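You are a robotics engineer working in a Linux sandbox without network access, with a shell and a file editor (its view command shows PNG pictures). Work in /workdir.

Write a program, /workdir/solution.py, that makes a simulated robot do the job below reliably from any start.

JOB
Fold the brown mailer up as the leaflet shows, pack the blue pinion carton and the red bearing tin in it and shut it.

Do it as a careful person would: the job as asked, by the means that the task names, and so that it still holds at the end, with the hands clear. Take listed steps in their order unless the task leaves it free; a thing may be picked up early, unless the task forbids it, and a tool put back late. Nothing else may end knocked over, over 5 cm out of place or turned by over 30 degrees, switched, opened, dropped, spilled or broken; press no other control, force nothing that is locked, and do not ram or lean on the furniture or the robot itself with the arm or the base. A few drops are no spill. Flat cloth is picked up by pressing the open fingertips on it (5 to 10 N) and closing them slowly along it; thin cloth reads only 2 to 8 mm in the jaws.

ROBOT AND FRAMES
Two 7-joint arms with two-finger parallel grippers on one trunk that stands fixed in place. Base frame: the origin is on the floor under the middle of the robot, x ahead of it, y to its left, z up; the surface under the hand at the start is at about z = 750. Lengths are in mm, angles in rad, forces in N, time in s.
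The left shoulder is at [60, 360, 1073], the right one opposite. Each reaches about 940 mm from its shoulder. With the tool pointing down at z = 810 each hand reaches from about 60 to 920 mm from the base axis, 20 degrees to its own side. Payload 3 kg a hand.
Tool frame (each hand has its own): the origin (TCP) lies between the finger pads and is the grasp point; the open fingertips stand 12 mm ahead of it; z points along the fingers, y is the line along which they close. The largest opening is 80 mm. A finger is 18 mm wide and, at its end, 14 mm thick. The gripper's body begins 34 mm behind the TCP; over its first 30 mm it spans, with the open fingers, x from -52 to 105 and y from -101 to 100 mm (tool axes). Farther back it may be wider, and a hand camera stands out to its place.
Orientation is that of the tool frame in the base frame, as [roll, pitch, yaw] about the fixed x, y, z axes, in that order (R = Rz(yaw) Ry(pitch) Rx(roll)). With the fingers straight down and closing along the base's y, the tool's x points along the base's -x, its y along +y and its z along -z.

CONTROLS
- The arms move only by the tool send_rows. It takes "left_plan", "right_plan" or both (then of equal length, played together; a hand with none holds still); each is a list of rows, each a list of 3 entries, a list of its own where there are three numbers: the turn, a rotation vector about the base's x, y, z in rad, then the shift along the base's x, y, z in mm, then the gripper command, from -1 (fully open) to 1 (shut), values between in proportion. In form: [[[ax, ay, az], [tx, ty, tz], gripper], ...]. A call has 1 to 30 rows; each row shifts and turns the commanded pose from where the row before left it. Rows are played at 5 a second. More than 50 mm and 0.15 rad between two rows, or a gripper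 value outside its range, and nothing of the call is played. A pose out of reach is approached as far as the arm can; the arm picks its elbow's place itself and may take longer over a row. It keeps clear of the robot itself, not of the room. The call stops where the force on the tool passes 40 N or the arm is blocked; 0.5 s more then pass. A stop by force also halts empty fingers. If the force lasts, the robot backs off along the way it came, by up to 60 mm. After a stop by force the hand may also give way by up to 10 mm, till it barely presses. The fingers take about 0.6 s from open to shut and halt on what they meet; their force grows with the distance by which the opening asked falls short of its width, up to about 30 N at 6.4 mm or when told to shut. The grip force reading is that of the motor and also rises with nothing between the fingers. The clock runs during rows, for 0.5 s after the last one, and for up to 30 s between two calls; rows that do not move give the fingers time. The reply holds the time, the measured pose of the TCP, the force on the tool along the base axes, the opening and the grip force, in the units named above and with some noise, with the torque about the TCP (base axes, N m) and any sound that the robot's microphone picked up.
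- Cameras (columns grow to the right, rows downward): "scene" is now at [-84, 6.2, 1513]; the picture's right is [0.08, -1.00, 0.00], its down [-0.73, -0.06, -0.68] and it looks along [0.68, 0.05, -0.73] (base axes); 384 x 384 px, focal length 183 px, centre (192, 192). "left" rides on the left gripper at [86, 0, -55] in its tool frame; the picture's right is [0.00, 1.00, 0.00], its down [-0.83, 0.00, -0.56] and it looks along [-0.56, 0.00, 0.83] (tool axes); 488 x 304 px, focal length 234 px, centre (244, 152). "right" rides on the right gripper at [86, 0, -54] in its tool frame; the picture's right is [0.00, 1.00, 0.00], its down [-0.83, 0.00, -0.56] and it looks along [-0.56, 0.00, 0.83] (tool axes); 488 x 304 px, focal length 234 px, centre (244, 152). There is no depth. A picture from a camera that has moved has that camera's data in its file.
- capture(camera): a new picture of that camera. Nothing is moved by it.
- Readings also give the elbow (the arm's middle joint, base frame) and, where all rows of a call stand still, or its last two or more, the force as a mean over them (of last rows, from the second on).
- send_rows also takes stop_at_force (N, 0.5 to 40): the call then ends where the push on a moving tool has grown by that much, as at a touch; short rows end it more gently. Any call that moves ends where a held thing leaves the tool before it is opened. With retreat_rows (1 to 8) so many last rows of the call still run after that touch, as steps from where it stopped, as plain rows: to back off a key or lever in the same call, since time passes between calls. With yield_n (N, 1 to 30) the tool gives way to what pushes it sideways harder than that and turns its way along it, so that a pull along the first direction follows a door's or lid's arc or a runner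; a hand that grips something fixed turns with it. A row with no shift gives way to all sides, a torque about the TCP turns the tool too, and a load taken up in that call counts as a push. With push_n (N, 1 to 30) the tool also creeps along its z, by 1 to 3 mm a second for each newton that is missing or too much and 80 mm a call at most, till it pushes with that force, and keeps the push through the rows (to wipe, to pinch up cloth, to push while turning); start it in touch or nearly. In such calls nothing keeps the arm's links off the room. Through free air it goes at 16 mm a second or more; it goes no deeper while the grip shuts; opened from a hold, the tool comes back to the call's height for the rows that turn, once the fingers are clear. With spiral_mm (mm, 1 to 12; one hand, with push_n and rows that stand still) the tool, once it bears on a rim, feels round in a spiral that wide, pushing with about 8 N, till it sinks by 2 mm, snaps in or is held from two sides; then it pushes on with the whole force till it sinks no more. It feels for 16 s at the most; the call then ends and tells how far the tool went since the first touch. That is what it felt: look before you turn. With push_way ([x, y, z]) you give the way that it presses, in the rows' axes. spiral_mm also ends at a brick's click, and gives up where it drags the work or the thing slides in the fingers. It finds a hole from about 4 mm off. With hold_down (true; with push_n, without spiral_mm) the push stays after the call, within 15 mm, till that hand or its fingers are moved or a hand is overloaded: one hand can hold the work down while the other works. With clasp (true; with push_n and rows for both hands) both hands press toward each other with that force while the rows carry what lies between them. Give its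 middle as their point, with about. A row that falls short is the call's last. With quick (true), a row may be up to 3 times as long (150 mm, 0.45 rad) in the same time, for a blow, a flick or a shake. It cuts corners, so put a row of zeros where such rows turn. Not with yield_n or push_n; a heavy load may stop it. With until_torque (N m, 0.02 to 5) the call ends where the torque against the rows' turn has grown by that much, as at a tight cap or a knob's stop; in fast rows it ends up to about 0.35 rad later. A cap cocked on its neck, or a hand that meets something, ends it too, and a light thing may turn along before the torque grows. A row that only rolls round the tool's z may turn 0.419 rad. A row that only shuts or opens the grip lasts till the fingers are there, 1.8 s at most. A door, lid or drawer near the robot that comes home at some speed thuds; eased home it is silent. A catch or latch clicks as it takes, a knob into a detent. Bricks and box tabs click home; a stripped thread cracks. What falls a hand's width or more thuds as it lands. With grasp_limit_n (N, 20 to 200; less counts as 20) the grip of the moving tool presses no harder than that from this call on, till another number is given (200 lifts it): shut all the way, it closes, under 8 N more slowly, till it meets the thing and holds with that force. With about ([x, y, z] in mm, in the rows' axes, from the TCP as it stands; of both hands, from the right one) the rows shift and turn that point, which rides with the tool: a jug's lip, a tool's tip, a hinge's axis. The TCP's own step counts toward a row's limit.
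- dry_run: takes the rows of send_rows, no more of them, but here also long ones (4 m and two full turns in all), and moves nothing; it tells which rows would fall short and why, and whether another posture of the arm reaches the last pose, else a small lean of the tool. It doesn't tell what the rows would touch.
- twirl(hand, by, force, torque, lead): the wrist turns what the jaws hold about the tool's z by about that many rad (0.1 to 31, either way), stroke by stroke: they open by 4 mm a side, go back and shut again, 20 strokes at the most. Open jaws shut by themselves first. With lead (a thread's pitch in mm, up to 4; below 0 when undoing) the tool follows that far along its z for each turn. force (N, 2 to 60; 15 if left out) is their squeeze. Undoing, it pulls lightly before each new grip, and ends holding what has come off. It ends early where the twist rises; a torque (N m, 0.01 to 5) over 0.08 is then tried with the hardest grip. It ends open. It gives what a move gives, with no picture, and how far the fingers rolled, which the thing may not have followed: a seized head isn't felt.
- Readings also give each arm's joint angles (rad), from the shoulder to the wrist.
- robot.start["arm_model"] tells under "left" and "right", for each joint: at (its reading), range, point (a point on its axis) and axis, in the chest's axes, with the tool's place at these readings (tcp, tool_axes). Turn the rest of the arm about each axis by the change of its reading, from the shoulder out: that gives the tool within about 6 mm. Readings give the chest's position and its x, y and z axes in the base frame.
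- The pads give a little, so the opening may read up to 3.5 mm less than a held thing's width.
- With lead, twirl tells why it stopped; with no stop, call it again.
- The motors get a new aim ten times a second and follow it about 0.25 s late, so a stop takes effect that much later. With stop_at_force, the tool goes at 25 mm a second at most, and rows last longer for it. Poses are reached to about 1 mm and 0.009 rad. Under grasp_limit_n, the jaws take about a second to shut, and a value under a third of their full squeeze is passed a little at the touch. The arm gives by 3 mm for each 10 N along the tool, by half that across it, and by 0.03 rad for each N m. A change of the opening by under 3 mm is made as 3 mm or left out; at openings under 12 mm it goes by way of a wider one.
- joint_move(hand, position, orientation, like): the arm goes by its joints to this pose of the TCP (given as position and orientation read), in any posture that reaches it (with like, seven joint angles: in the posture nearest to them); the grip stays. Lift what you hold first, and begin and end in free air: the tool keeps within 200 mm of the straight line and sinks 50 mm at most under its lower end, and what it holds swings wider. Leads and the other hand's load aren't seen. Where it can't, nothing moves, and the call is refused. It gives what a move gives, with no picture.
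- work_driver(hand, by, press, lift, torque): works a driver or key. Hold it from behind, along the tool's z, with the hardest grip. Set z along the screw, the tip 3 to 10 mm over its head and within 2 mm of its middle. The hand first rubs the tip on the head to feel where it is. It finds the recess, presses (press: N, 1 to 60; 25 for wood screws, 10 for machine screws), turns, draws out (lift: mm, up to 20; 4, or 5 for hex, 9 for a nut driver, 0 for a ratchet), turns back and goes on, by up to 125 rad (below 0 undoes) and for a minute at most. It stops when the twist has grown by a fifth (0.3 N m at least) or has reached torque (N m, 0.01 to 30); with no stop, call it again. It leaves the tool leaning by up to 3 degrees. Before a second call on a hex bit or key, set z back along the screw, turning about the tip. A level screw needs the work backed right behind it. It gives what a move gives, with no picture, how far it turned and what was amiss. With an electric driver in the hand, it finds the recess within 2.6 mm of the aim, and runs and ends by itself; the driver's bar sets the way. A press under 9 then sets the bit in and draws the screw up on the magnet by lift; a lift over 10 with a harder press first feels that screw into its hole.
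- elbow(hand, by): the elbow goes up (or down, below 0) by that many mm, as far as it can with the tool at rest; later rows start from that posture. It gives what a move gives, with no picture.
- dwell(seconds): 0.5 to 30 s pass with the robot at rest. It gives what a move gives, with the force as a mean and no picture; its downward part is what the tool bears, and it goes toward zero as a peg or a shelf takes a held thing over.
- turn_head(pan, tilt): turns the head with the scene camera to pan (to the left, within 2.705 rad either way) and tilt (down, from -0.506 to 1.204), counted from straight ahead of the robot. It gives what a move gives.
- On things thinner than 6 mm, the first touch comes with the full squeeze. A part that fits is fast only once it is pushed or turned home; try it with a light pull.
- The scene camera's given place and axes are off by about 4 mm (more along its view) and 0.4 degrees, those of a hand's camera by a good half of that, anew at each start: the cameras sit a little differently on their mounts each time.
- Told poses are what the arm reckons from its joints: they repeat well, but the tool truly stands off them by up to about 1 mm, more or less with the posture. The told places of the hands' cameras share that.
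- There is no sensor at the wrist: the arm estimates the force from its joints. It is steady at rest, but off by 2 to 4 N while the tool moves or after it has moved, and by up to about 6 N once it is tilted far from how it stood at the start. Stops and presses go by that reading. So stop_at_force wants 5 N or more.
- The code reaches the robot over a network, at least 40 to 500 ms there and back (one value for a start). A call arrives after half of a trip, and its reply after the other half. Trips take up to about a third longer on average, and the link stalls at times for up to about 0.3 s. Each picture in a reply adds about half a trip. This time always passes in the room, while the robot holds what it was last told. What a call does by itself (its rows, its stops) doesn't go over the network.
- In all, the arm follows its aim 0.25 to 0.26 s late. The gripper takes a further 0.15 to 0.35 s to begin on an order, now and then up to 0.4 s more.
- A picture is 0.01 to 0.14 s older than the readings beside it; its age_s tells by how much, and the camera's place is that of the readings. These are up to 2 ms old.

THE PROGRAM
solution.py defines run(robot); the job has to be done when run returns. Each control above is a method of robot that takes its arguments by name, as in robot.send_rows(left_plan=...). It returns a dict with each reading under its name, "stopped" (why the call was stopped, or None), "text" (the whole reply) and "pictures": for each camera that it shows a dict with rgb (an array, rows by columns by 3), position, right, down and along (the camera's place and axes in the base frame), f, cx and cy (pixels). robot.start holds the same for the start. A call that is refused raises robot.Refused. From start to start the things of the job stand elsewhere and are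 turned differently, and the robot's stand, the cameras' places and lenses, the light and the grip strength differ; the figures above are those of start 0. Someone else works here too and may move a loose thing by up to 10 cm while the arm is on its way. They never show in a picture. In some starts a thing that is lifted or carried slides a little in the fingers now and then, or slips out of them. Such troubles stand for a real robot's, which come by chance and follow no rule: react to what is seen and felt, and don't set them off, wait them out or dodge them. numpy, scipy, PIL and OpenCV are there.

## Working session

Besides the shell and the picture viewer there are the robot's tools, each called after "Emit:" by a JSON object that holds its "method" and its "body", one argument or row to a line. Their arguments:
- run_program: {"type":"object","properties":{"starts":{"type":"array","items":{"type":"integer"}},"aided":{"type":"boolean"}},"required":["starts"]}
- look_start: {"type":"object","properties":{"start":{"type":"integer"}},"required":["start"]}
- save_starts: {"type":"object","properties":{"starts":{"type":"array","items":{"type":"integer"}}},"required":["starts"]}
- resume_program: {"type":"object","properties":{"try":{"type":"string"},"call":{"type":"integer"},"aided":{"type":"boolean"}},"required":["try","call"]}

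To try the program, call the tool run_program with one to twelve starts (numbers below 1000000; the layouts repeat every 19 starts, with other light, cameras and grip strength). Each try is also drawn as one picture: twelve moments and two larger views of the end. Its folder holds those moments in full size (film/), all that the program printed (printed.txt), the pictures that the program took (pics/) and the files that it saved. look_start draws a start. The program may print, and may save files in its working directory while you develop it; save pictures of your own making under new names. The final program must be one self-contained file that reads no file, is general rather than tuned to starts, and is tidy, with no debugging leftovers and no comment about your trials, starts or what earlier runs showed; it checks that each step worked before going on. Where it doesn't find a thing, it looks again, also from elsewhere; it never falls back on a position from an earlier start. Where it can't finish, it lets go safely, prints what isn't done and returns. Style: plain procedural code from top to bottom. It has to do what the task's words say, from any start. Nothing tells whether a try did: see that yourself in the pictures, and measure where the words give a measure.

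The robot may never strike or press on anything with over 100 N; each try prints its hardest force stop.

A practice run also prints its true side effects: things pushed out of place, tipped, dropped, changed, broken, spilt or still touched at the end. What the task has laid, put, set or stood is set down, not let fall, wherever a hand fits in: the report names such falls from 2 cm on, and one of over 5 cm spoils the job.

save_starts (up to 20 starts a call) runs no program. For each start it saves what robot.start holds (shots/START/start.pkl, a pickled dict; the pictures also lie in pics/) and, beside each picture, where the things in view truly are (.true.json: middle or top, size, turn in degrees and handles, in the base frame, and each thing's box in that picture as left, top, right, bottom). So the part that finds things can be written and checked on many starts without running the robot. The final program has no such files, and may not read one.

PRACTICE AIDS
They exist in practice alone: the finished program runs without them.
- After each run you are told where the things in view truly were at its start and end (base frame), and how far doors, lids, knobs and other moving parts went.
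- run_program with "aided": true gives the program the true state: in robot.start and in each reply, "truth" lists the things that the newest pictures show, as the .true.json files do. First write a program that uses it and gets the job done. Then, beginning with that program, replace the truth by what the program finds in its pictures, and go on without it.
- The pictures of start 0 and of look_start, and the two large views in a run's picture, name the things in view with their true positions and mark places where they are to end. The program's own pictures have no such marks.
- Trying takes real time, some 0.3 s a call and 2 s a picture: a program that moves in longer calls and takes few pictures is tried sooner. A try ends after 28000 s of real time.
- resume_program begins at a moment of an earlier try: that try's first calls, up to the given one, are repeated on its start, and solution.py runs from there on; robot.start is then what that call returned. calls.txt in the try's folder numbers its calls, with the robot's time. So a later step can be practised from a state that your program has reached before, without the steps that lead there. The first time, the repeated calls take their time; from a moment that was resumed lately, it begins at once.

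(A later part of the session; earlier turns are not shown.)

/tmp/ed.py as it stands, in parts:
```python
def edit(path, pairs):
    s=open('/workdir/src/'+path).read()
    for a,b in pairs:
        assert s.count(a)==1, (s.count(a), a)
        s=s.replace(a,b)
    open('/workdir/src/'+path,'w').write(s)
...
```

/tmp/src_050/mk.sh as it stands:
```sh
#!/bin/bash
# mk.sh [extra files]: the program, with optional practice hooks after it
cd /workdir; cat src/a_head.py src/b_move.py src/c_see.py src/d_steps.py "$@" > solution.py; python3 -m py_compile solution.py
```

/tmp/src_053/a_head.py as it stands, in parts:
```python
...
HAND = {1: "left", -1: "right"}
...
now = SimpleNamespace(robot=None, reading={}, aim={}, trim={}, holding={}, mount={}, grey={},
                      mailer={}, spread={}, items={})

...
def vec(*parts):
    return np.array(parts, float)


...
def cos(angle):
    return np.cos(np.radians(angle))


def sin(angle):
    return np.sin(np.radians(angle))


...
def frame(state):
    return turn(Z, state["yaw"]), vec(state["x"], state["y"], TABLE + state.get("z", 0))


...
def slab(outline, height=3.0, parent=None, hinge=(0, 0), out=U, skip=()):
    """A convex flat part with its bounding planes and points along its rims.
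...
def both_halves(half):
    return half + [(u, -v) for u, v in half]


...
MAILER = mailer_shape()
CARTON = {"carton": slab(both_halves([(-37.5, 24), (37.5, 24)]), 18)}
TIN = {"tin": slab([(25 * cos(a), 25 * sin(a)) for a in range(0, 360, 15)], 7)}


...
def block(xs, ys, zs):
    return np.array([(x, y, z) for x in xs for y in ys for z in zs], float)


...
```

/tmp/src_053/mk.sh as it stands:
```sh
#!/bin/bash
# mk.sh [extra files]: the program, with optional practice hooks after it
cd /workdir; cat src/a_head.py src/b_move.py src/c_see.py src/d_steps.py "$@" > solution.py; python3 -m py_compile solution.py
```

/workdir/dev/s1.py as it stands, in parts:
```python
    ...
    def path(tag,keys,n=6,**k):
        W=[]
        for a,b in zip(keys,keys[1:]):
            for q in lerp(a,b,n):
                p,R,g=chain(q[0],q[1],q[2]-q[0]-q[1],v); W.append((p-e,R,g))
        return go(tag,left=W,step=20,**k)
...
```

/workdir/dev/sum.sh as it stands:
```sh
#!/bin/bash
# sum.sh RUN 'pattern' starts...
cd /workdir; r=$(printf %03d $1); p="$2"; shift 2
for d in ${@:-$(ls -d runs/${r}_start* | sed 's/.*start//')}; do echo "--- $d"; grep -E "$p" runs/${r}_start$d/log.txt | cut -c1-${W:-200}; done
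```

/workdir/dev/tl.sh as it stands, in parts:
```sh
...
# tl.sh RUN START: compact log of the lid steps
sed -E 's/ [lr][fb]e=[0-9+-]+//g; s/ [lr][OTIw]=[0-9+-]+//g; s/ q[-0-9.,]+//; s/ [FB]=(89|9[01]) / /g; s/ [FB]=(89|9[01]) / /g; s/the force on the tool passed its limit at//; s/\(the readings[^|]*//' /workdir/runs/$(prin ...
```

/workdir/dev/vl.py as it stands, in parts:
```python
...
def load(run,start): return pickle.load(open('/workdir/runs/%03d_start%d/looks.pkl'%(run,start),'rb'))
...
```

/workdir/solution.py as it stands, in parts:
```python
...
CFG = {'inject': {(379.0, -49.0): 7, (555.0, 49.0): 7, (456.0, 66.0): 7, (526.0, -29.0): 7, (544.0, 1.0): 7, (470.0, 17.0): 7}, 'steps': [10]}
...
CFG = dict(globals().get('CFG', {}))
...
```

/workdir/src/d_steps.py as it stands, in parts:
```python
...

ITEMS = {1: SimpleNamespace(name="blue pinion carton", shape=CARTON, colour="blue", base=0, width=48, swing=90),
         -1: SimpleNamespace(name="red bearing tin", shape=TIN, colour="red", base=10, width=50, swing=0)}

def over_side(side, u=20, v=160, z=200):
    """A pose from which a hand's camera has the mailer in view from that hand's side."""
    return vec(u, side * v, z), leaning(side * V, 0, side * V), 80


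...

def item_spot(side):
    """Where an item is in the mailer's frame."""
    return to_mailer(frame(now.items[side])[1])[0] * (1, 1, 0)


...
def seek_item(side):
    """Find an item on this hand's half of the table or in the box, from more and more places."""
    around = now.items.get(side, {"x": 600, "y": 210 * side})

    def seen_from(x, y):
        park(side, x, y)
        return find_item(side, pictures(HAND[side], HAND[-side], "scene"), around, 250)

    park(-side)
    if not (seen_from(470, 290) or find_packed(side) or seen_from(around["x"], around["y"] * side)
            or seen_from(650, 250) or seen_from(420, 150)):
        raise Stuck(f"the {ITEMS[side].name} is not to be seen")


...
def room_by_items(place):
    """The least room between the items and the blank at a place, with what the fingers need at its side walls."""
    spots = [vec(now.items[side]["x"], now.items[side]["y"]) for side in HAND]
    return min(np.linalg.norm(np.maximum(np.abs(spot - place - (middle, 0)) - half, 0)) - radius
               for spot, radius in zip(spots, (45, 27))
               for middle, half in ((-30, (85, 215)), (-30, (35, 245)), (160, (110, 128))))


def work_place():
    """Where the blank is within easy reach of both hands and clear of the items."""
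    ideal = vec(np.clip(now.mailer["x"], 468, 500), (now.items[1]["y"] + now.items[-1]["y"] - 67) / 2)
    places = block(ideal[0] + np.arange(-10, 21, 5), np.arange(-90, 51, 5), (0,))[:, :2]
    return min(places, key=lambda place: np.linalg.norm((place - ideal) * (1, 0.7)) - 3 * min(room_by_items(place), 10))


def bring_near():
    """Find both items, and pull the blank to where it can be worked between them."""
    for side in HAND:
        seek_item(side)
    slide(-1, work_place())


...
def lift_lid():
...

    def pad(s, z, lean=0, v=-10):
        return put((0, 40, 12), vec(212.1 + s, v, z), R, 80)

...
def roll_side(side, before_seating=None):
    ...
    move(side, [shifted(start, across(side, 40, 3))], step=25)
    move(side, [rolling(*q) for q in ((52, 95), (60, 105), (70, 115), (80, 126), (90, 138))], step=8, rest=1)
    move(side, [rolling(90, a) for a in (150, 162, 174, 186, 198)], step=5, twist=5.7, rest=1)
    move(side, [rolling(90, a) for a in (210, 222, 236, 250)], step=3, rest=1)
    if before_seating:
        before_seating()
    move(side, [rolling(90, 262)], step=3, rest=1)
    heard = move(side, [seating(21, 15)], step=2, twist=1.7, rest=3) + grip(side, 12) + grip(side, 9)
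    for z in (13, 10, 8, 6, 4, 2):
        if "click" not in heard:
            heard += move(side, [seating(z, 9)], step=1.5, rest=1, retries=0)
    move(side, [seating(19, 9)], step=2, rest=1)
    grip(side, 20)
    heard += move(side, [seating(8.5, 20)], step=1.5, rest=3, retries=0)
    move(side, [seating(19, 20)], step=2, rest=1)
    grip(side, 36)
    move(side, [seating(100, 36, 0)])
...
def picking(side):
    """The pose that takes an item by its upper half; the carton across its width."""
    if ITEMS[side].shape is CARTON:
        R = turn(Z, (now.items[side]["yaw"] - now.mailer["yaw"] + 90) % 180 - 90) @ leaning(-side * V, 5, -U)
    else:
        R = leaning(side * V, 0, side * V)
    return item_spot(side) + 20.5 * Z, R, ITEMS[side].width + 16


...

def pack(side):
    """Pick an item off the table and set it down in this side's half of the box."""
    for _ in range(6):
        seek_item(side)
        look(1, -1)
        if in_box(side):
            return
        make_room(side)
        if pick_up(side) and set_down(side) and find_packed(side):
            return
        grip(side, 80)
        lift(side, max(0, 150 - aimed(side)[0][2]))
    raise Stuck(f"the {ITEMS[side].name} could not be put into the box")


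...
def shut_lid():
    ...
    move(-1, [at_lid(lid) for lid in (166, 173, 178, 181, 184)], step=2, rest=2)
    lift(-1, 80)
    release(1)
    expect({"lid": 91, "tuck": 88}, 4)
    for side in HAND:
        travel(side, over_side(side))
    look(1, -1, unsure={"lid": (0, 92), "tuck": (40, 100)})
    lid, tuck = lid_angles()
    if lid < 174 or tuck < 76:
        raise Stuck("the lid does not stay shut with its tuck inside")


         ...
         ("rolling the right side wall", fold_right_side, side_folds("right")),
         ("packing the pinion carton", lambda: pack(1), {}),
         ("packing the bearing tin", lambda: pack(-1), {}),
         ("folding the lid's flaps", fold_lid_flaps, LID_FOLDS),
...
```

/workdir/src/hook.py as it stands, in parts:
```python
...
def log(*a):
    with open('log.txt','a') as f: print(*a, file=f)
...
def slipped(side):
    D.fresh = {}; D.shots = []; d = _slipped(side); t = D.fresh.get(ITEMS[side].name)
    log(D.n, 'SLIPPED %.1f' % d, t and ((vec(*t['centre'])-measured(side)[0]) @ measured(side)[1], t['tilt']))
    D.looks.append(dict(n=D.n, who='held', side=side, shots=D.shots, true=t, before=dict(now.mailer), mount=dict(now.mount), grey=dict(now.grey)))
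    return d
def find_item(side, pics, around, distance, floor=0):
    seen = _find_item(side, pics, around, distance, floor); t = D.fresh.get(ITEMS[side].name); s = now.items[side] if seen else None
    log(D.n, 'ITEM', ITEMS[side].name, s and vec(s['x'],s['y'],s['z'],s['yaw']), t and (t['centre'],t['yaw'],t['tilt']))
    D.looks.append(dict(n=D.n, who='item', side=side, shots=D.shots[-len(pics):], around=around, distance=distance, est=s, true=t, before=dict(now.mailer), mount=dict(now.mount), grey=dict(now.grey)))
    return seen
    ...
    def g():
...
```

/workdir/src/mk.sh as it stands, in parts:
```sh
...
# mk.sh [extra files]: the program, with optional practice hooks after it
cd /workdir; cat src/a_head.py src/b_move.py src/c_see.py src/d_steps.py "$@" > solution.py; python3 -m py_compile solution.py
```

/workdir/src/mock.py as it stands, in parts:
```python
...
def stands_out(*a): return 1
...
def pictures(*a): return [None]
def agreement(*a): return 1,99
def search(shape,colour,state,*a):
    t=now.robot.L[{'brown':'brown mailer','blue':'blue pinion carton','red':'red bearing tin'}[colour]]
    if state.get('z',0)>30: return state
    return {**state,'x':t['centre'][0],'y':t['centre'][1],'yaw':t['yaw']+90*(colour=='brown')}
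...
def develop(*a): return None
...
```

```bash
cd /workdir; grep -h "LOOK shut_lid" runs/04[689]_*/log.txt runs/05[1235]_*/log.txt | grep -oE " L=[0-9]+[+-][0-9]+ t=[0-9]+[+-][0-9]+" | sort | uniq -c | sort -k2,2 | awk '{printf "%s×%s %s; ",$1,$2,$3}'; echo; cat dev/vl.py; python3 dev/vl.py 55:134:481 55:140:482
```

```text
1×L=48+1 t=45-0; 1×L=51+1 t=49-1; 1×L=52+1 t=27+10; 1×L=52+1 t=48-1; 1×L=91+0 t=88-0; 2×L=91-0 t=88-0; 3×L=91-1 t=88-0; 2×L=91-3 t=88-0; 1×L=91-7 t=88+2; 3×L=92+0 t=88-0; 6×L=92-0 t=88-0; 22×L=92-1 t=88-0; 8×L=92-2 t=88-0; 2×L=92-3 t=88-0; 1×L=92-7 t=88+1; 2×L=92-8 t=88+0; 2×L=92-8 t=88+1; 
"""offline vision helpers: load looks, draw overlays"""
import pickle,sys,os,numpy as np,cv2
os.chdir('/workdir')
exec(''.join(open('/workdir/src/%s.py'%n).read() for n in('a_head','b_move','c_see','d_steps')))
np.set_printoptions(precision=2,suppress=True,linewidth=220)
def load(run,start): return pickle.load(open('/workdir/runs/%03d_start%d/looks.pkl'%(run,start),'rb'))
def pics_of(lk):
    now.mailer=dict(lk['before']); now.mount=dict(lk['mount']); now.grey=dict(lk['grey']); now.spread=dict(lk.get('spread',{})); out=[]
    for cam,shot,rd in lk['shots']:
        if not rd:
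            rd={h+k:v for h in HAND.values() for k,v in(('_position',[0,0,0]),('_orientation',[0,0,0]),('_finger_gap',12))}
        now.reading=dict(rd); out.append(develop(cam,shot))
    return out
def draw(pic,shape,states,scale=2):
    im=cv2.resize(pic.rgb,None,fx=scale,fy=scale,interpolation=cv2.INTER_CUBIC).copy()
    m=cv2.resize(pic.clear,None,fx=scale,fy=scale)<.5; im[m]=(im[m]*.75+np.array([0,0,50])).astype(np.uint8)
    for st,col in zip(states,[(0,255,0),(255,0,255),(255,255,0)]):
        if st is None: continue
        l=outline(shape,st,pic)
        for p,f in zip(l.pixels,l.free):
            if abs(p).max()<3000: cv2.circle(im,tuple(np.int32((p+.5)*scale*8-4)),8 if f else 4,col,-1,cv2.LINE_AA,3)
    return im
def sheet(ims,cols,path='/tmp/v.png'):
    h=max(i.shape[0] for i in ims); w=max(i.shape[1] for i in ims); rows=-(-len(ims)//cols); S=np.zeros((rows*h,cols*w,3),np.uint8)
    for k,i in enumerate(ims): S[k//cols*h:k//cols*h+i.shape[0],k%cols*w:k%cols*w+i.shape[1]]=i
    cv2.imwrite(path,S[...,::-1])
if __name__=='__main__':
    ims=[]; scale=float(os.environ.get('S',1.5))
    for a in sys.argv[1:]:
        run,start,n=map(int,a.split(':'))
        for lk in load(run,start):
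            if lk['n']==n and lk['who'] not in('survey',):
                for pic in pics_of(lk)[:int(os.environ.get('K',2))]:
                    ims.append(draw(pic,MAILER,[lk['true'],lk['est']],scale) if lk['who']!='item' else draw(pic,ITEMS[lk["side"]].shape,[lk['est']],scale))
    sheet(ims,int(os.environ.get('C',2)))
```

View /tmp/v.png

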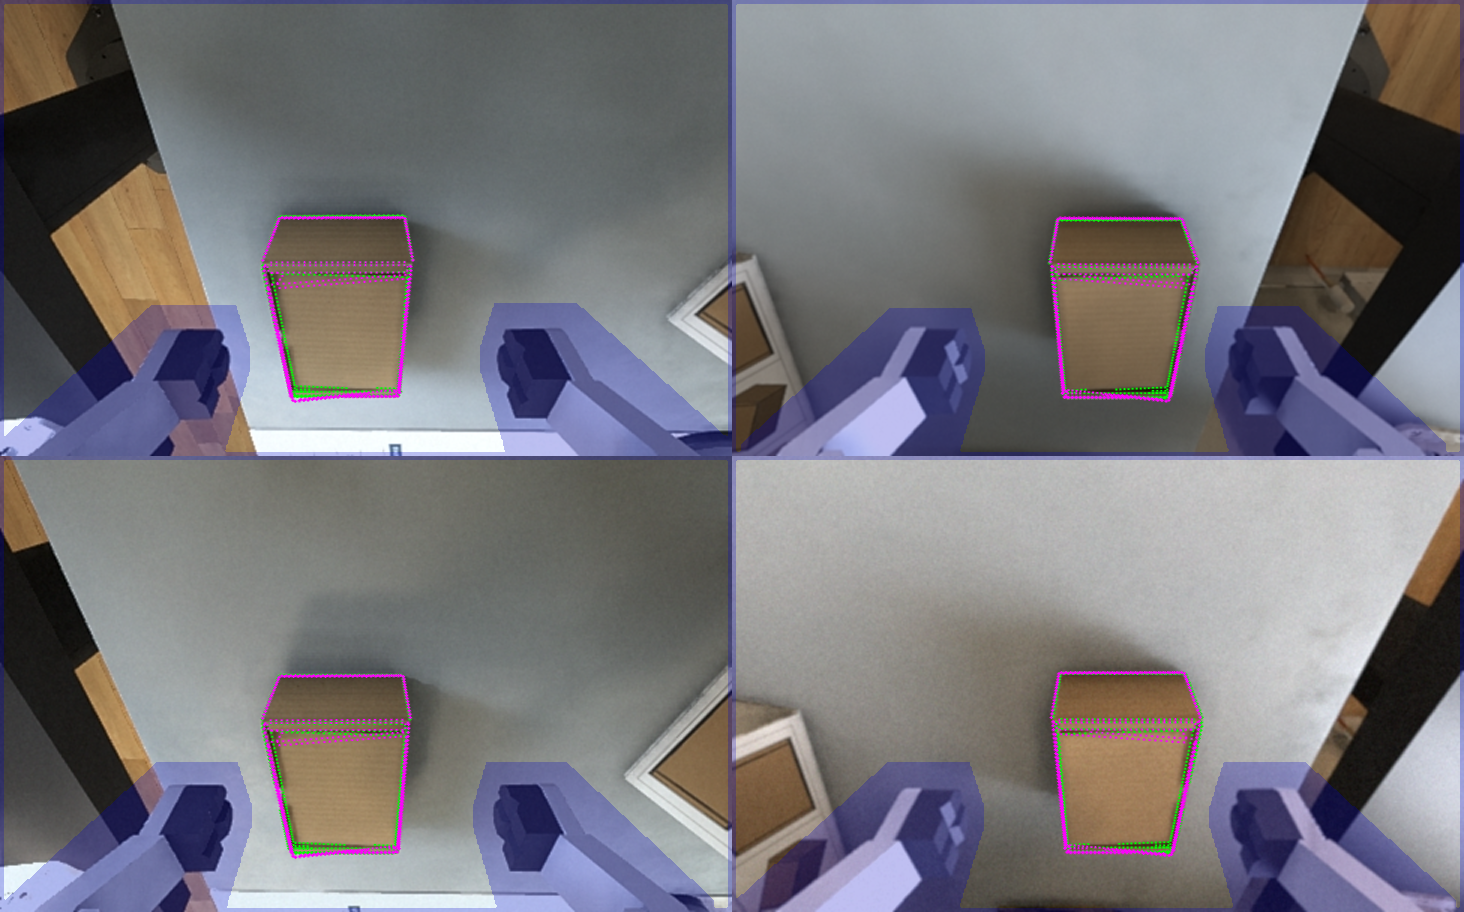

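```bash
cd /workdir; sed -i 's/if lid < 174 or tuck < 76:/if lid < 170 or tuck < 76:/' src/d_steps.py; W=175 dev/sum.sh 55 'STUCK|LOST|limit at|REFUSED|ELBOW|out of reach|blocked|SHIFT' | sed -E 's/ [lr][fb]e=[0-9+-]+//g; s/ q[-0-9.,]+//; s/the force on the tool passed its limit at//; s/\(the readings.*//' | cut -c1-140; for s in 133 134 135 136 137 138 139 140; do echo -n "$s: "; grep GLANCE runs/055_start$s/log.txt | awk '{printf "%s:%s ",substr($3,1,2),$(NF-1)}'; echo; done
```

```text
--- 133
121 lift_lid t=212 l p[215.  39.  28.] F[-2.  0. -1.] g3 H7 STOP stopped in row 9 (right hand):  40 N (
213 pry t=414 l p[-28. 217.  12.] F[-0. -1. -4.] g12 H-0 STOP stopped in row 2 (left hand):  40 N (the
437 SHIFT take_tuck red bearing tin [470. -90. 761.] [472. -93. 763.] 1
STUCK injected
478 SHIFT take_front blue pinion carton [473. -35. 762.] [474. -31. 762.] 0
486 SHIFT take_tuck blue pinion carton [474. -32. 762.] [479. -33. 762.] 0
--- 134
126 lift_lid t=226 l p[172.  41. 140.] F[ 2. -0.  1.] g40 H2 STOP stopped in row 1 (right hand):  40 N 
163 SHIFT fold_ear red bearing tin [ 605. -180.  758.] [ 689. -207.  758.] 0
--- 135
40 pry t=63 r p[-102.  -30.   54.] F[-0.  1. -2.] g12 H1 STOP stopped in row 2 (left hand):  40 N (the 
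STUCK injected
500 SHIFT take_front blue pinion carton [506. -24. 762.] [507. -29. 762.] 0
500 SHIFT take_front red bearing tin [508. -80. 762.] [508. -85. 762.] 0
507 SHIFT take_tuck blue pinion carton [508. -29. 762.] [514. -31. 762.] 0
507 SHIFT take_tuck red bearing tin [508. -84. 761.] [513. -86. 762.] 0
--- 136
39 SHIFT pry blue pinion carton [540. 242. 759.] [544. 240. 759.] 0
255 roll_side t=482 l p[-0. 71. 48.] F[-2.  1. -0.] g24 H4 STOP stopped in row 9 (right hand):  40 N (th
257 roll_side t=485 l p[ 0. 70. 47.] F[0. 0. 2.] g24 H4 STOP stopped in row 4 (right hand):  40 N (the r
--- 137
117 lift_lid t=176 l p[216.  40.  28.] F[ 0. -0.  1.] g3 H-1 STOP stopped in row 9 (right hand):  40 N 
245 roll_side t=429 l p[ 1. 72. 49.] F[ 1.  2. -0.] g23 H4 STOP stopped in row 9 (right hand):  40 N (th
420 SHIFT take_tuck blue pinion carton [477. -20. 762.] [478. -24. 763.] 1
420 SHIFT take_tuck red bearing tin [478. -74. 761.] [480. -78. 763.] 1
STUCK injected
461 SHIFT take_front red bearing tin [480. -76. 761.] [481. -72. 761.] 0
469 SHIFT take_tuck blue pinion carton [481. -19. 762.] [488. -21. 762.] 0
469 SHIFT take_tuck red bearing tin [481. -75. 761.] [486. -76. 761.] 0
--- 138
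159 SHIFT fold_ear red bearing tin [ 535. -203.  758.] [ 594. -220.  758.] 0
--- 139
STUCK injected
464 SHIFT take_tuck blue pinion carton [508. -19. 762.] [513. -20. 762.] 0
464 SHIFT take_tuck red bearing tin [505. -75. 762.] [509. -76. 761.] 0
--- 140
87 pry t=134 l p[233. -10.  37.] F[-1. -1. -1.] g80 H3 STOP stopped in row 3 (left hand):  40 N (the re
321 roll_side t=578 r p[  1. -81.  32.] F[-0.  2.  0.] g10 STOP stopped in row 3 (right hand):  42 N (t
322 roll_side t=581 r p[  3. -81.  30.] F[1. 1. 1.] g11 STOP stopped in row 13 (right hand):  43 N (the
133: fr:20 tu:9 tu:25 le:3 le:24 ri:26 
134: fr:21 tu:-1 tu:8 tu:26 le:8 le:23 ri:29 
135: fr:22 tu:13 tu:25 le:3 le:26 ri:27 
136: fr:19 tu:10 tu:23 le:1 le:28 ri:28 
137: fr:22 tu:12 tu:26 le:29 ri:23 
138: fr:21 tu:8 tu:28 le:25 ri:27 
139: fr:22 tu:8 tu:26 le:29 ri:24 
140: fr:22 tu:12 tu:23 le:24 ri:24 
```

```bash
cd /workdir; grep -E "^(31[4-9]|32[0-9]|33[0-4]) " runs/055_start140/log.txt | sed -E 's/ l[a-zA-Z]+=[0-9+-]+//g; s/ [Lt]=[0-9+-]+//g; s/ q[-0-9.,]+//; s/the force on the tool passed its limit at//; s/\(the readings[^|]*//' | cut -c1-200; echo; grep -E "roll_side t.* r p" runs/055_start138/log.txt | sed -E 's/ l[a-zA-Z]+=[0-9+-]+//g; s/ [Lt]=[0-9+-]+//g; s/ q[-0-9.,]+//' | cut -c1-170 | tail -16
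```

```text
314 roll_side r p[ -0. -82.  34.] F[1. 1. 0.] g12 STOP stopped in row 4 (right hand): the held thing left the tool; the commanded pose is now the measured one | F=89 B=88 rfe=90 rbe=90 rO=90 rT=55 rI=
315 roll_side r p[ -0. -82.  34.] F[ 0.  1. -0.] g12 | F=89 B=88 rfe=90 rbe=90 rO=90 rT=56 rI=121 | [-2. -3.  2.] y-0 t0
316 roll_side r p[ -0. -82.  34.] F[0. 2. 0.] g10 | F=89 B=88 rfe=90 rbe=90 rO=90 rT=59 rI=121 | [-2. -2.  2.] y-0 t0
317 roll_side r p[ -0. -81.  33.] F[-6. -2. 19.] g10 | F=89 B=88 rfe=90 rbe=90 rO=90 rT=60 rI=119 | [-2. -2.  1.] y-0 t0
318 roll_side r p[ -0. -81.  33.] F[-7. -3. 24.] g10 | F=89 B=88 rfe=90 rbe=90 rO=90 rT=61 rI=118 | [-2. -1.  1.] y-0 t0
319 roll_side r p[  0. -81.  32.] F[-9. -4. 29.] g10 | F=89 B=88 rfe=90 rbe=90 rO=90 rT=63 rI=116 | [-2. -1.  1.] y-0 t0
320 roll_side r p[  0. -81.  32.] F[-7. -5. 33.] g10 | F=89 B=88 rfe=90 rbe=90 rO=90 rT=66 rI=114 | [-2. -1.  1.] y-0 t0
321 roll_side r p[  1. -81.  32.] F[-0.  2.  0.] g10 STOP stopped in row 3 (right hand):  42 N | F=89 B=88 rfe=90 rbe=90 rO=90 rT=73 rI=108 | [ 0. -1.  1.] y-0 t0
322 roll_side r p[  3. -81.  30.] F[1. 1. 1.] g11 STOP stopped in row 13 (right hand):  43 N | F=90 B=89 rfe=90 rbe=90 rO=90 rT=86 rI=94 | [ 1. -1.  1.] y-0 t0 heard: click
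323 roll_side r p[ -1. -82.  31.] F[1. 2. 1.] g10 | F=90 B=89 rfe=90 rbe=90 rO=90 rT=86 rI=94 | [-3. -2.  2.] y-0 t1
324 roll_side r p[ -1. -82.  31.] F[1. 2. 1.] g20 | F=90 B=89 rfe=89 rbe=89 rO=90 rT=84 rI=95 | [-3. -2.  1.] y-0 t0
325 roll_side r p[ -0. -81.  29.] F[-6. -1. 21.] g20 | F=90 B=89 rfe=90 rbe=90 rO=90 rT=94 rI=86 | [-3. -2.  1.] y-0 t0
326 roll_side r p[ -0. -82.  32.] F[ 1.  1. -0.] g20 | F=90 B=89 rfe=89 rbe=89 rO=90 rT=93 rI=86 | [-3. -3.  1.] y-0 t0
327 roll_side r p[ -0. -82.  32.] F[ 1.  1. -0.] g36 | F=90 B=89 rfe=89 rbe=89 rO=90 rT=93 rI=86 | [-3. -3.  1.] y-0 t0
328 roll_side r p[ -1. -78. 112.] F[ 0.  0. -0.] g36 | F=90 B=89 rfe=89 rbe=89 rO=90 rT=93 rI=86 | [-3. -3.  1.] y-0 t0
329 fold_right_side.J l p[ 20. 160. 200.] F[ 0. -1. -0.] g40 | F=90 B=89 rfe=89 rbe=89 rO=90 rT=93 rI=86 | [-3. -3.  1.] y-0 t0
330 fold_right_side l p[ 21. 160. 200.] F[-0. -1. -1.] g80 | F=90 B=89 rfe=89 rbe=89 rO=90 rT=93 rI=86 | [-3. -3.  1.] y-0 t0
331 fold_right_side.J r p[  20. -160.  200.] F[-1.  3. -0.] g36 | rfe=89 rbe=89 rO=90 rT=93 rI=86 | [-3. -3.  1.] y-0 t0
332 fold_right_side r p[  20. -160.  200.] F[-1.  3. -0.] g80 | rfe=89 rbe=89 rO=90 rT=93 rI=86 | [-3. -3.  1.] y-0 t0
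334 LOOK fold_right_side lr 0.3s d(1.0 0.1 0.2)n7 rfe=89+1 rbe=89+1 rO=90+1 rT=93-3 rI=86+4 moved 3.4

308 roll_side r p[ -1. -79.  80.] F[0. 1. 4.] g55 H14 | F=90 rfe=89 rbe=89 rO=89 rT=9 rI=54 | [-1. -0.  2.] y-0 t0
309 roll_side r p[ -1. -65.  66.] F[-1. -0.  3.] g45 H12 | F=90 B=88 rfe=89 rbe=89 rO=89 rT=13 rI=96 | [-1. -0.  2.] y-0 t0
310 roll_side r p[ -0. -73.  43.] F[0. 5. 2.] g23 H14 | F=89 B=88 rfe=90 rbe=90 rO=90 rT=18 rI=137 | [-1.  1.  1.] y1 t0
314 roll_side r p[  1. -78.  41.] F[-1.  2.  6.] g17 | F=89 B=88 rfe=90 rbe=90 rO=90 rT=34 rI=131 | [-1. -2.  1.] y-0 t0
315 roll_side r p[  1. -81.  36.] F[-2.  1.  5.] g16 | F=89 B=88 rfe=90 rbe=90 rO=90 rT=45 rI=126 | [-1. -4.  1.] y-0 t0
316 roll_side r p[  0. -83.  34.] F[-1. -1.  5.] g13 | F=90 B=88 rfe=90 rbe=90 rO=90 rT=51 rI=124 | [-1. -4.  1.] y-0 t0
317 roll_side r p[  1. -82.  34.] F[-1. -1.  3.] g11 | F=90 B=88 rfe=90 rbe=90 rO=90 rT=58 rI=121 | [-1. -2.  1.] y-0 t0
318 roll_side r p[  1. -82.  33.] F[-3. -5. 18.] g11 | F=90 B=88 rfe=90 rbe=90 rO=90 rT=61 rI=119 | [-1. -2.  1.] y-0 t0
319 roll_side r p[  1. -82.  32.] F[-4. -6. 25.] g11 | F=90 B=88 rfe=90 rbe=90 rO=90 rT=68 rI=112 | [-0. -2.  1.] y-0 t0
320 roll_side r p[  1. -81.  31.] F[-4. -6. 26.] g11 | F=90 B=89 rfe=90 rbe=90 rO=90 rT=80 rI=100 | [-0. -2.  2.] y-0 t0 heard: click
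321 roll_side r p[  0. -82.  31.] F[-0.  1.  2.] g11 | F=90 B=89 rfe=90 rbe=90 rO=90 rT=81 rI=100 | [-1. -2.  2.] y-0 t0
322 roll_side r p[  0. -82.  31.] F[0. 1. 1.] g20 | F=90 B=89 rfe=90 rbe=90 rO=90 rT=79 rI=100 | [-1. -1.  1.] y-0 t0
323 roll_side r p[  1. -80.  29.] F[-6. -0. 19.] g20 | F=90 B=89 rfe=90 rbe=90 rO=90 rT=94 rI=86 | [-0. -1.  1.] y-0 t0
324 roll_side r p[  0. -82.  32.] F[-0.  0. -0.] g20 | F=90 B=89 rfe=89 rbe=89 rO=90 rT=93 rI=86 | [-0. -2.  1.] y-0 t0
325 roll_side r p[  0. -82.  32.] F[-0.  0. -0.] g36 | F=90 B=89 rfe=89 rbe=89 rO=90 rT=93 rI=86 | [-0. -2.  1.] y-0 t0
326 roll_side r p[  0. -78. 112.] F[1. 0. 0.] g36 | F=90 B=89 rfe=89 rbe=89 rO=90 rT=93 rI=86 | [-0. -2.  1.] y-0 t0
```

```bash
cd /workdir; cat > /tmp/s.py <<'E'
import glob,re,collections
res=collections.defaultdict(list)
for d in sorted(glob.glob('runs/04[689]_*')+glob.glob('runs/05[1235]_*')):
    L=open(d+'/log.txt').read().split('\n'); cur=None
    for l in L:
        m=re.match(r'\d+ roll_side t=\d+ ([lr]) p\[(.*?)\] F\[(.*?)\] g(\d+)',l)
        if not m: 
            if l.startswith('==') : cur=None
            continue
        p=[float(x) for x in m[2].split()]; F=[float(x) for x in m[3].split()]; g=int(m[4])
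        if g<=12 and p[2]<38:
            if cur is None: cur=dict(n=0,f=0,click=None,stop=0,d=d[5:]); res[m[1]].append(cur)
            if cur['click'] is None:
                cur['n']+=1; cur['f']=max(cur['f'],F[2]); cur['stop']+='limit at' in l
        if 'click' in l and cur and cur['click'] is None: cur['click']=cur['n']
for h in res:
    print(h,len(res[h]),sorted(collections.Counter(str(c['click']) for c in res[h]).items()), 'force',sorted(int(c['f']) for c in res[h])[-12:], [(c['d'],c['stop'],c['click']) for c in res[h] if c['stop'] or c['click'] is None])
E
python3 /tmp/s.py
```

```text
l 59 [('3', 4), ('4', 24), ('5', 10), ('6', 12), ('7', 5), ('8', 1), ('9', 1), ('None', 2)] force [30, 30, 30, 30, 30, 31, 31, 34, 34, 34, 35, 37] [('049_start103', 2, 9), ('049_start104', 1, 6), ('052_start124', 1, None), ('053_start122', 0, None)]
r 58 [('4', 31), ('5', 17), ('6', 4), ('7', 4), ('9', 1), ('None', 1)] force [30, 30, 31, 32, 32, 32, 32, 32, 32, 33, 33, 33] [('053_start122', 0, None), ('055_start140', 2, 9)]
```

```bash
cd /workdir; cp -r src /tmp/src_055; cat > /tmp/e1.py <<'E'
exec(open('/tmp/ed.py').read())
edit('a_head.py',[
('''mailer={}, spread={}, items={})''','''mailer={}, spread={}, loads={}, items={})'''),
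('''CARTON = {"carton": slab(both_halves([(-37.5, 24), (37.5, 24)]), 18)}
TIN = {"tin": slab([(25 * cos(a), 25 * sin(a)) for a in range(0, 360, 15)], 7)}
''','''# An item's shape is its coloured part, which begins at the height base; swing is how far its turn matters.
CARTON = SimpleNamespace(name="blue pinion carton", colour="blue", width=48, radius=45, base=0, swing=90,
                         shape={"carton": slab(both_halves([(-37.5, 24), (37.5, 24)]), 18)})
TIN = SimpleNamespace(name="red bearing tin", colour="red", width=50, radius=27, base=10, swing=0,
                      shape={"lid": slab([(25 * cos(a), 25 * sin(a)) for a in range(0, 360, 15)], 7)})
'''),
])
block('d_steps.py','ITEMS = {1:','def over_side','')
block('d_steps.py','def find_item','def item_spot','''def locate(item, pics, around, distance, floor=0):
    """Where an item is, if the pictures show it within a distance of a place."""
    state = search(item.shape, item.colour, {"yaw": 0, **around, "z": floor + item.base}, pics, distance, item.swing)
    for pic in pics:
        contrast = stands_out(item.shape, item.colour, state, pic)
        if contrast > 0.62 or contrast > 0.35 and agreement(item.shape, item.colour, state, [pic])[0] > 0.6:
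            return state
    return None


def half_table(side):
    return {"x": 600, "y": 210 * side}


def share_items():
    """Give each hand the item that lies on its half of the table."""
    pics = pictures("scene", *HAND.values())
    now.loads = max(({1: CARTON, -1: TIN}, {1: TIN, -1: CARTON}),
                    key=lambda loads: sum(bool(locate(loads[side], pics, half_table(side), 250)) for side in HAND))
    now.items = {}


def find_item(side, pics, around, distance, floor=0):
    """Whether this hand's item is to be seen within a distance of a place; if so, note where it is."""
    state = locate(now.loads[side], pics, around, distance, floor)
    if state:
        now.items[side] = state
    return bool(state)


''')
edit('d_steps.py',[
('''around = now.items.get(side, {"x": 600, "y": 210 * side})''','''around = now.items.get(side, half_table(side))'''),
('''    spots = [vec(now.items[side]["x"], now.items[side]["y"]) for side in HAND]
    return min(np.linalg.norm(np.maximum(np.abs(spot - place - (middle, 0)) - half, 0)) - radius
               for spot, radius in zip(spots, (45, 27))
               for middle, half in''','''    offsets = {side: frame(now.items[side])[1][:2] - place for side in HAND}
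    return min(np.linalg.norm(np.maximum(np.abs(offsets[side] - (middle, 0)) - half, 0)) - now.loads[side].radius
               for side in HAND
               for middle, half in'''),
('''clear of the items."""
    ideal''','''clear of the items."""
    ideal'''),
('''worked between them."""
    for side in HAND:''','''worked between them."""
    share_items()
    for side in HAND:'''),
('''if ITEMS[side].shape is CARTON:''','''if now.loads[side] is CARTON:'''),
('''def pack(side):
    """Pick an item off the table and set it down in this side's half of the box."""
''','''def pack(item):
    """Pick an item off the table and set it down in its hand's half of the box."""
    side = 1 if now.loads[1] is item else -1
'''),
('''the {ITEMS[side].name} could not be put''','''the {item.name} could not be put'''),
('lambda: pack(1)','lambda: pack(CARTON)'),('lambda: pack(-1)','lambda: pack(TIN)'),
('for z in (13, 10, 8, 6, 4, 2):','for z in (13, 10, 8, 6, 4, 2, 12, 2):'),
])
for f in('d_steps.py','hook.py'):
    s=open('/workdir/src/'+f).read().replace('ITEMS[side]','now.loads[side]'); open('/workdir/src/'+f,'w').write(s)
E
python3 /tmp/e1.py; sed -i 's/ITEMS\[lk\["side"\]\]/{1:CARTON,-1:TIN}[lk["side"]]/' dev/vl.py
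cat > /tmp/t.py <<'E'
import pickle,numpy as np,sys,glob,os,time
exec(''.join(open('/workdir/src/%s.py'%n).read() for n in('a_head','b_move','c_see','d_steps')))
for d in sorted(glob.glob('runs/04[89]_*')+glob.glob('runs/05[15]_*'))[int(sys.argv[1])::2]:
    if not os.path.exists(d+'/looks.pkl'): continue
    l=[l for l in pickle.load(open(d+'/looks.pkl','rb')) if l['who']=='item'][0]
    now.mailer=l['before']; now.mount=l['mount']; now.grey=dict(l['grey']); pics=[]
    for c,shot,now.reading in l['shots']: pics.append(develop(c,shot))
    t=time.process_time(); out=[]
    for it in(CARTON,TIN):
        for side in HAND:
            st=search(it.shape,it.colour,{'yaw':0,**half_table(side),'z':it.base},pics,250,it.swing)
            sc=max((stands_out(it.shape,it.colour,st,p),agreement(it.shape,it.colour,st,[p])[0]) for p in pics)
            out.append('%s%+d %.2f/%.2f'%(it.colour[0],side,*sc))
    print(d[5:],len(pics),*out,'%.1fs'%(time.process_time()-t))
E
export OMP_NUM_THREADS=1 OPENBLAS_NUM_THREADS=1; python3 /tmp/t.py 0 > /tmp/o0 & python3 /tmp/t.py 1 > /tmp/o1; wait; sort /tmp/o0 /tmp/o1
```

```text
048_start24 3 b+1 0.68/1.00 b-1 0.22/0.47 r+1 0.00/0.00 r-1 0.86/1.00 6.0s
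048_start35 3 b+1 0.68/1.00 b-1 0.04/0.00 r+1 0.00/0.00 r-1 0.84/0.93 6.3s
048_start36 3 b+1 0.52/0.84 b-1 0.05/0.39 r+1 0.00/0.00 r-1 0.88/1.00 6.4s
048_start37 3 b+1 0.68/1.00 b-1 0.00/0.00 r+1 0.00/0.00 r-1 0.85/1.00 6.3s
048_start41 3 b+1 0.62/1.00 b-1 0.02/0.18 r+1 0.00/0.00 r-1 0.88/1.00 5.8s
048_start44 3 b+1 0.73/1.00 b-1 0.02/0.30 r+1 -0.00/0.00 r-1 0.87/1.00 6.0s
048_start53 3 b+1 0.77/1.00 b-1 0.16/0.48 r+1 0.00/0.00 r-1 0.84/1.00 6.3s
048_start57 3 b+1 0.60/1.00 b-1 0.02/0.23 r+1 0.00/0.00 r-1 0.87/1.00 6.2s
049_start102 3 b+1 0.61/1.00 b-1 0.00/0.00 r+1 0.00/0.00 r-1 0.87/1.00 5.8s
049_start103 3 b+1 0.60/1.00 b-1 0.18/0.44 r+1 0.00/0.00 r-1 0.85/0.94 6.5s
049_start104 3 b+1 0.61/1.00 b-1 0.07/0.42 r+1 0.01/0.02 r-1 0.85/0.91 6.1s
049_start105 3 b+1 0.70/1.00 b-1 0.12/0.67 r+1 0.00/0.00 r-1 0.85/1.00 6.2s
049_start106 3 b+1 0.68/1.00 b-1 0.08/0.15 r+1 -0.00/0.00 r-1 0.84/0.96 5.8s
049_start107 3 b+1 0.67/0.96 b-1 0.00/0.00 r+1 0.00/0.00 r-1 0.85/1.00 5.9s
049_start108 3 b+1 0.61/1.00 b-1 0.03/0.08 r+1 0.00/0.00 r-1 0.86/1.00 6.3s
049_start96 3 b+1 0.78/1.00 b-1 0.15/0.45 r+1 0.00/0.00 r-1 0.84/1.00 6.0s
049_start97 3 b+1 0.64/1.00 b-1 0.13/0.50 r+1 0.00/0.00 r-1 0.83/0.96 6.2s
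049_start99 3 b+1 0.67/1.00 b-1 0.01/0.00 r+1 -0.00/0.00 r-1 0.87/1.00 5.9s
051_start110 3 b+1 0.72/1.00 b-1 0.07/0.25 r+1 0.00/0.00 r-1 0.82/1.00 5.9s
051_start111 3 b+1 0.63/1.00 b-1 0.05/0.37 r+1 0.00/0.00 r-1 0.84/0.93 5.7s
051_start112 3 b+1 0.70/1.00 b-1 0.05/0.42 r+1 0.00/0.00 r-1 0.86/1.00 6.1s
051_start113 3 b+1 0.67/1.00 b-1 0.01/0.00 r+1 0.00/0.00 r-1 0.84/1.00 6.0s
051_start114 3 b+1 0.61/0.98 b-1 0.04/0.03 r+1 0.00/0.00 r-1 0.87/1.00 6.2s
051_start115 3 b+1 0.56/1.00 b-1 0.16/0.46 r+1 0.00/0.00 r-1 0.84/1.00 6.1s
051_start116 3 b+1 0.60/1.00 b-1 0.05/0.31 r+1 0.00/0.00 r-1 0.83/0.91 6.2s
051_start117 3 b+1 0.74/1.00 b-1 0.09/0.15 r+1 0.00/0.00 r-1 0.86/1.00 6.1s
055_start133 3 b+1 0.78/1.00 b-1 0.00/0.00 r+1 0.00/0.00 r-1 0.86/1.00 6.3s
055_start134 3 b+1 0.61/1.00 b-1 0.13/0.46 r+1 0.00/0.00 r-1 0.81/1.00 6.4s
055_start135 3 b+1 0.60/1.00 b-1 0.10/0.42 r+1 0.00/0.00 r-1 0.84/0.98 6.3s
055_start136 3 b+1 0.69/1.00 b-1 0.04/0.32 r+1 0.00/0.00 r-1 0.87/1.00 5.9s
055_start137 3 b+1 0.74/1.00 b-1 0.02/0.15 r+1 0.00/0.00 r-1 0.86/1.00 6.1s
055_start138 3 b+1 0.66/1.00 b-1 0.15/0.45 r+1 -0.00/0.00 r-1 0.85/1.00 6.0s
055_start139 3 b+1 0.52/0.94 b-1 0.04/0.00 r+1 0.00/0.00 r-1 0.81/0.91 6.0s
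055_start140 3 b+1 0.52/0.95 b-1 0.03/0.26 r+1 0.00/0.00 r-1 0.85/1.00 5.9s
```

```bash
cd /workdir; sed -i 's/    def pad(s, z, lean=0, v=-10):/    def pad(s, z, _lean=0, v=-10):/' src/d_steps.py; src/mk.sh; cp solution.py /tmp/final_a.py; grep -c "CFG\|truth\|pickle" solution.py
```

```text
0
```

Emit:
{"method": "run_program", "body": {
  "starts": [1000,1001,1002,1003,1004,1005,1006,1007,1008,1009]
}}

```text
start 1000: the program ran to its end; ended at 1008 s after 493 calls; force stops 2, the hardest at 40 N; side effects: none; picture: runs/056_start1000/film.png
truly, at the start (base frame, mm): brown mailer middle [439.0, -45.0, 751.0], turned -79.0 degrees; blue pinion carton middle [525.0, 243.0, 759.0], turned -1.0 degrees; brown mailer inside top [443.0, -44.0, 753.0], turned -79.0 degrees; red bearing tin middle [568.0, -238.0, 758.0], turned -78.0 degrees; yellow club t-shirt middle [511.0, 412.0, 802.0], its own corners (two of the hem, then the upper outer ends) [[631.0, 433.0, 805.0], [628.0, 368.0, 800.0], [541.0, 341.0, 801.0], [545.0, 484.0, 803.0]], the middle of its top edge [636.0, 412.0, 799.0], 27% lying open; folded yellow club t-shirt middle [531.0, 419.0, 781.0], turned -89.0 degrees; folded yellow club t-shirt middle [529.0, 411.0, 760.0], turned -91.0 degrees; brown mailer left lid wing middle [580.0, 79.0, 751.0], turned to 0.0 degrees (shut 90.0, open 0.0); brown mailer left inner wall middle [404.0, 133.0, 751.0], turned to -0.0 degrees (shut 90.0, open 0.0); brown mailer left back ear middle [498.0, 71.0, 751.0], turned to 0.0 degrees (shut 90.0, open 0.0); brown mailer left outer wall middle [417.0, 67.0, 751.0], turned to -0.0 degrees (shut 90.0, open 0.0); brown mailer right inner wall middle [473.0, -222.0, 751.0], turned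 to -0.0 degrees (shut 90.0, open 0.0); brown mailer right wall top middle [467.0, -190.0, 751.0], turned to -0.0 degrees (shut 90.0, open 0.0); brown mailer right back ear middle [538.0, -130.0, 751.0], turned to 0.0 degrees (shut 90.0, open 0.0); brown mailer right outer wall middle [461.0, -157.0, 751.0], turned to -0.0 degrees (shut 90.0, open 0.0); brown mailer lid middle [598.0, -14.0, 751.0], turned to -0.0 degrees (shut 90.0, open 0.0)
truly, at the end (base frame, mm): brown mailer right wall top middle [477.0, -110.0, 812.0], turned to 92.2 degrees (shut 90.0, open 0.0); brown mailer left wall top middle [469.0, 50.0, 812.0], turned to 91.2 degrees (shut 90.0, open 0.0); brown mailer right outer wall middle [477.0, -113.0, 782.0], turned to 89.6 degrees (shut 90.0, open 0.0); brown mailer right lid wing middle [478.0, -100.0, 788.0], turned to 93.5 degrees (shut 90.0, open 0.0); brown mailer left lid wing middle [471.0, 42.0, 788.0], turned to 89.7 degrees (shut 90.0, open 0.0); brown mailer left outer wall middle [469.0, 54.0, 782.0], turned to 89.5 degrees (shut 90.0, open 0.0); brown mailer right inner wall middle [477.0, -106.0, 783.0], turned to 87.1 degrees (shut 90.0, open 0.0); brown mailer left inner wall middle [469.0, 46.0, 783.0], turned to 88.2 degrees (shut 90.0, open 0.0); brown mailer lid middle [474.0, -30.0, 810.0], turned to 91.5 degrees (shut 90.0, open 0.0); brown mailer back wall middle [524.0, -27.0, 782.0], turned to 91.1 degrees (shut 90.0, open 0.0); brown mailer front wall middle [421.0, -33.0, 782.0], turned to 89.3 degrees (shut 90.0, open 0.0); yellow club t-shirt middle [511.0, 412.0, 802.0], its own corners (two of the hem, then the upper outer ends) [[631.0, 433.0, 805.0], [628.0, 368.0, 800.0], [541.0, 341.0, 801.0], [545.0, 484.0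, 803.0]], the middle of its top edge [636.0, 412.0, 799.0], 27% lying open; folded yellow club t-shirt middle [529.0, 411.0, 760.0], turned -91.0 degrees; instruction sheet middle [385.0, -450.0, 750.0], its own corners [[273.0, -387.0, 750.0], [288.0, -535.0, 750.0], [497.0, -513.0, 750.0], [482.0, -366.0, 750.0]], 100% lying open; mailer leaflet middle [874.0, 95.0, 883.0], turned -90.0 degrees; parts scale middle [665.0, -550.0, 759.0], turned -90.0 degrees
truly, parts that move: brown mailer left lid wing turns from 90 (shut) to 0 (open) degrees: 0 at the start, -1.4 to 155.4 on the way, 89.7 at the end; brown mailer left inner wall turns from 90 (shut) to 0 (open) degrees: -0 at the start, -0.4 to 154.3 on the way, 88.2 at the end; brown mailer left back ear turns from 90 (shut) to 0 (open) degrees: 0 at the start, 0 to 158.9 on the way, 89.5 at the end; brown mailer left outer wall turns from 90 (shut) to 0 (open) degrees: -0 at the start, -0.1 to 90.6 on the way, 89.5 at the end; brown mailer right inner wall turns from 90 (shut) to 0 (open) degrees: -0 at the start, -0.1 to 154.2 on the way, 87.1 at the end; brown mailer right wall top turns from 90 (shut) to 0 (open) degrees: -0 at the start, -0.1 to 94.3 on the way, 92.2 at the end; brown mailer right back ear turns from 90 (shut) to 0 (open) degrees: 0 at the start, -0.1 to 157.1 on the way, 89.5 at the end; brown mailer right outer wall turns from 90 (shut) to 0 (open) degrees: -0 at the start, -0.1 to 90.5 on the way, 89.6 at the end
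The mailer is folded, packed and shut.

start 1001: the program ran to its end; ended at 868 s after 468 calls; force stops 1, the hardest at 40 N; side effects: none; picture: runs/056_start1001/film.png
truly, at the start (base frame, mm): brown mailer middle [474.0, -69.0, 751.0], turned -83.0 degrees; blue pinion carton middle [568.0, 216.0, 759.0], turned -15.0 degrees; brown mailer inside top [478.0, -68.0, 753.0], turned -83.0 degrees; red bearing tin middle [614.0, -249.0, 758.0], turned -67.0 degrees; brown mailer left lid wing middle [623.0, 45.0, 751.0], turned to 0.0 degrees (shut 90.0, open 0.0); brown mailer left back ear middle [541.0, 43.0, 751.0], turned to 0.0 degrees (shut 90.0, open 0.0); brown mailer left inner wall middle [451.0, 110.0, 751.0], turned to -0.0 degrees (shut 90.0, open 0.0); brown mailer left wall top middle [455.0, 78.0, 751.0], turned to -0.0 degrees (shut 90.0, open 0.0); brown mailer left outer wall middle [459.0, 44.0, 751.0], turned to -0.0 degrees (shut 90.0, open 0.0); brown mailer right inner wall middle [497.0, -248.0, 751.0], turned to -0.0 degrees (shut 90.0, open 0.0); brown mailer right wall top middle [492.0, -216.0, 751.0], turned to -0.0 degrees (shut 90.0, open 0.0); brown mailer right outer wall middle [488.0, -182.0, 751.0], turned to -0.0 degrees (shut 90.0, open 0.0); yellow club t-shirt middle [561.0, 412.0, 802.0], its own corners (two of the hem, then the upper outer ends) [[681.0, 433.0, 805.0], [678.0, 368.0, 800.0], [591.0, 341.0, 801.0], [595.0, 484.0, 803.0]], the middle of its top edge [686.0, 412.0, 799.0], 27% lying open; brown mailer right front ear middle [407.0, -181.0, 751.0], turned to -0.0 degrees (shut 90.0, open 0.0); brown mailer right back ear middle [567.0, -160.0, 751.0], turned to 0.0 degrees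 (shut 90.0, open 0.0); brown mailer lid middle [635.0, -48.0, 751.0], turned to -0.0 degrees (shut 90.0, open 0.0)
truly, at the end (base frame, mm): brown mailer left wall top middle [478.0, 26.0, 812.0], turned to 91.7 degrees (shut 90.0, open 0.0); brown mailer right wall top middle [484.0, -134.0, 812.0], turned to 91.9 degrees (shut 90.0, open 0.0); brown mailer left outer wall middle [478.0, 29.0, 782.0], turned to 89.6 degrees (shut 90.0, open 0.0); brown mailer left lid wing middle [480.0, 17.0, 788.0], turned to 91.8 degrees (shut 90.0, open 0.0); brown mailer right outer wall middle [484.0, -138.0, 782.0], turned to 89.6 degrees (shut 90.0, open 0.0); brown mailer right lid wing middle [485.0, -124.0, 788.0], turned to 95.8 degrees (shut 90.0, open 0.0); brown mailer left inner wall middle [478.0, 22.0, 783.0], turned to 87.6 degrees (shut 90.0, open 0.0); brown mailer right inner wall middle [484.0, -130.0, 783.0], turned to 87.4 degrees (shut 90.0, open 0.0); brown mailer lid middle [481.0, -54.0, 810.0], turned to 91.5 degrees (shut 90.0, open 0.0); brown mailer back wall middle [532.0, -52.0, 782.0], turned to 91.1 degrees (shut 90.0, open 0.0); brown mailer front wall middle [429.0, -56.0, 782.0], turned to 89.3 degrees (shut 90.0, open 0.0); instruction sheet middle [435.0, -450.0, 750.0], its own corners [[323.0, -387.0, 750.0], [338.0, -535.0, 750.0], [547.0, -513.0, 750.0], [532.0, -366.0, 750.0]], 100% lying open; yellow club t-shirt middle [561.0, 412.0, 802.0], its own corners (two of the hem, then the upper outer ends) [[681.0, 433.0, 805.0], [678.0, 368.0, 800.0], [591.0, 341.0, 801.0], [595.0, 484.0, 803.0]], the middle of its top edge [686.0, 412.0, 799.0], 27% lying open; folded yellow club t-shirt middle [579.0, 411.0, 760.0], turned -91.0 degrees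; parts scale middle [715.0, -550.0, 759.0], turned -90.0 degrees
truly, parts that move: brown mailer left lid wing turns from 90 (shut) to 0 (open) degrees: 0 at the start, -1.4 to 160.3 on the way, 91.8 at the end; brown mailer left back ear turns from 90 (shut) to 0 (open) degrees: 0 at the start, 0 to 159.2 on the way, 89.4 at the end; brown mailer left inner wall turns from 90 (shut) to 0 (open) degrees: -0 at the start, -0 to 154.2 on the way, 87.6 at the end; brown mailer left wall top turns from 90 (shut) to 0 (open) degrees: -0 at the start, -0 to 94.1 on the way, 91.7 at the end; brown mailer left outer wall turns from 90 (shut) to 0 (open) degrees: -0 at the start, -0.1 to 90.5 on the way, 89.6 at the end; brown mailer right inner wall turns from 90 (shut) to 0 (open) degrees: -0 at the start, -0 to 154.3 on the way, 87.4 at the end; brown mailer right wall top turns from 90 (shut) to 0 (open) degrees: -0 at the start, -0.1 to 94.3 on the way, 91.9 at the end; brown mailer right outer wall turns from 90 (shut) to 0 (open) degrees: -0 at the start, -0 to 90.5 on the way, 89.6 at the end
The mailer is folded, packed and shut.

start 1002: the program ran to its end; ended at 888 s after 483 calls; force stops 3, the hardest at 40 N; side effects: none; picture: runs/056_start1002/film.png
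truly, at the start (base frame, mm): brown mailer middle [470.0, 34.0, 751.0], turned -114.0 degrees; blue pinion carton middle [681.0, 210.0, 759.0], turned 5.0 degrees; brown mailer inside top [474.0, 32.0, 753.0], turned -114.0 degrees; red bearing tin middle [623.0, -252.0, 758.0], turned -63.0 degrees; brown mailer left inner wall middle [544.0, 198.0, 751.0], turned to -0.0 degrees (shut 90.0, open 0.0); brown mailer left wall top middle [531.0, 168.0, 751.0], turned to -0.0 degrees (shut 90.0, open 0.0); brown mailer left outer wall middle [517.0, 138.0, 751.0], turned to -0.0 degrees (shut 90.0, open 0.0); brown mailer left front ear middle [439.0, 160.0, 751.0], turned to -0.0 degrees (shut 90.0, open 0.0); brown mailer left back ear middle [586.0, 94.0, 751.0], turned to 0.0 degrees (shut 90.0, open 0.0); yellow club t-shirt middle [611.0, 412.0, 802.0], its own corners (two of the hem, then the upper outer ends) [[731.0, 433.0, 805.0], [728.0, 368.0, 800.0], [641.0, 341.0, 801.0], [645.0, 484.0, 803.0]], the middle of its top edge [736.0, 412.0, 799.0], 27% lying open; folded yellow club t-shirt middle [631.0, 419.0, 781.0], turned -89.0 degrees; brown mailer front wall middle [396.0, 67.0, 751.0], turned to 0.0 degrees (shut 90.0, open 0.0); folded yellow club t-shirt middle [629.0, 411.0, 760.0], turned -91.0 degrees; brown mailer left lid wing middle [657.0, 53.0, 751.0], turned to 0.0 degrees (shut 90.0, open 0.0); brown mailer right lid wing middle [579.0, -119.0, 751.0], turned to 0.0 degrees (shut 90.0, open 0.0); brown mailer back wall middle [545.0, 0.0, 751.0], turned to -0.0 degrees (shut 90.0, open 0.0)
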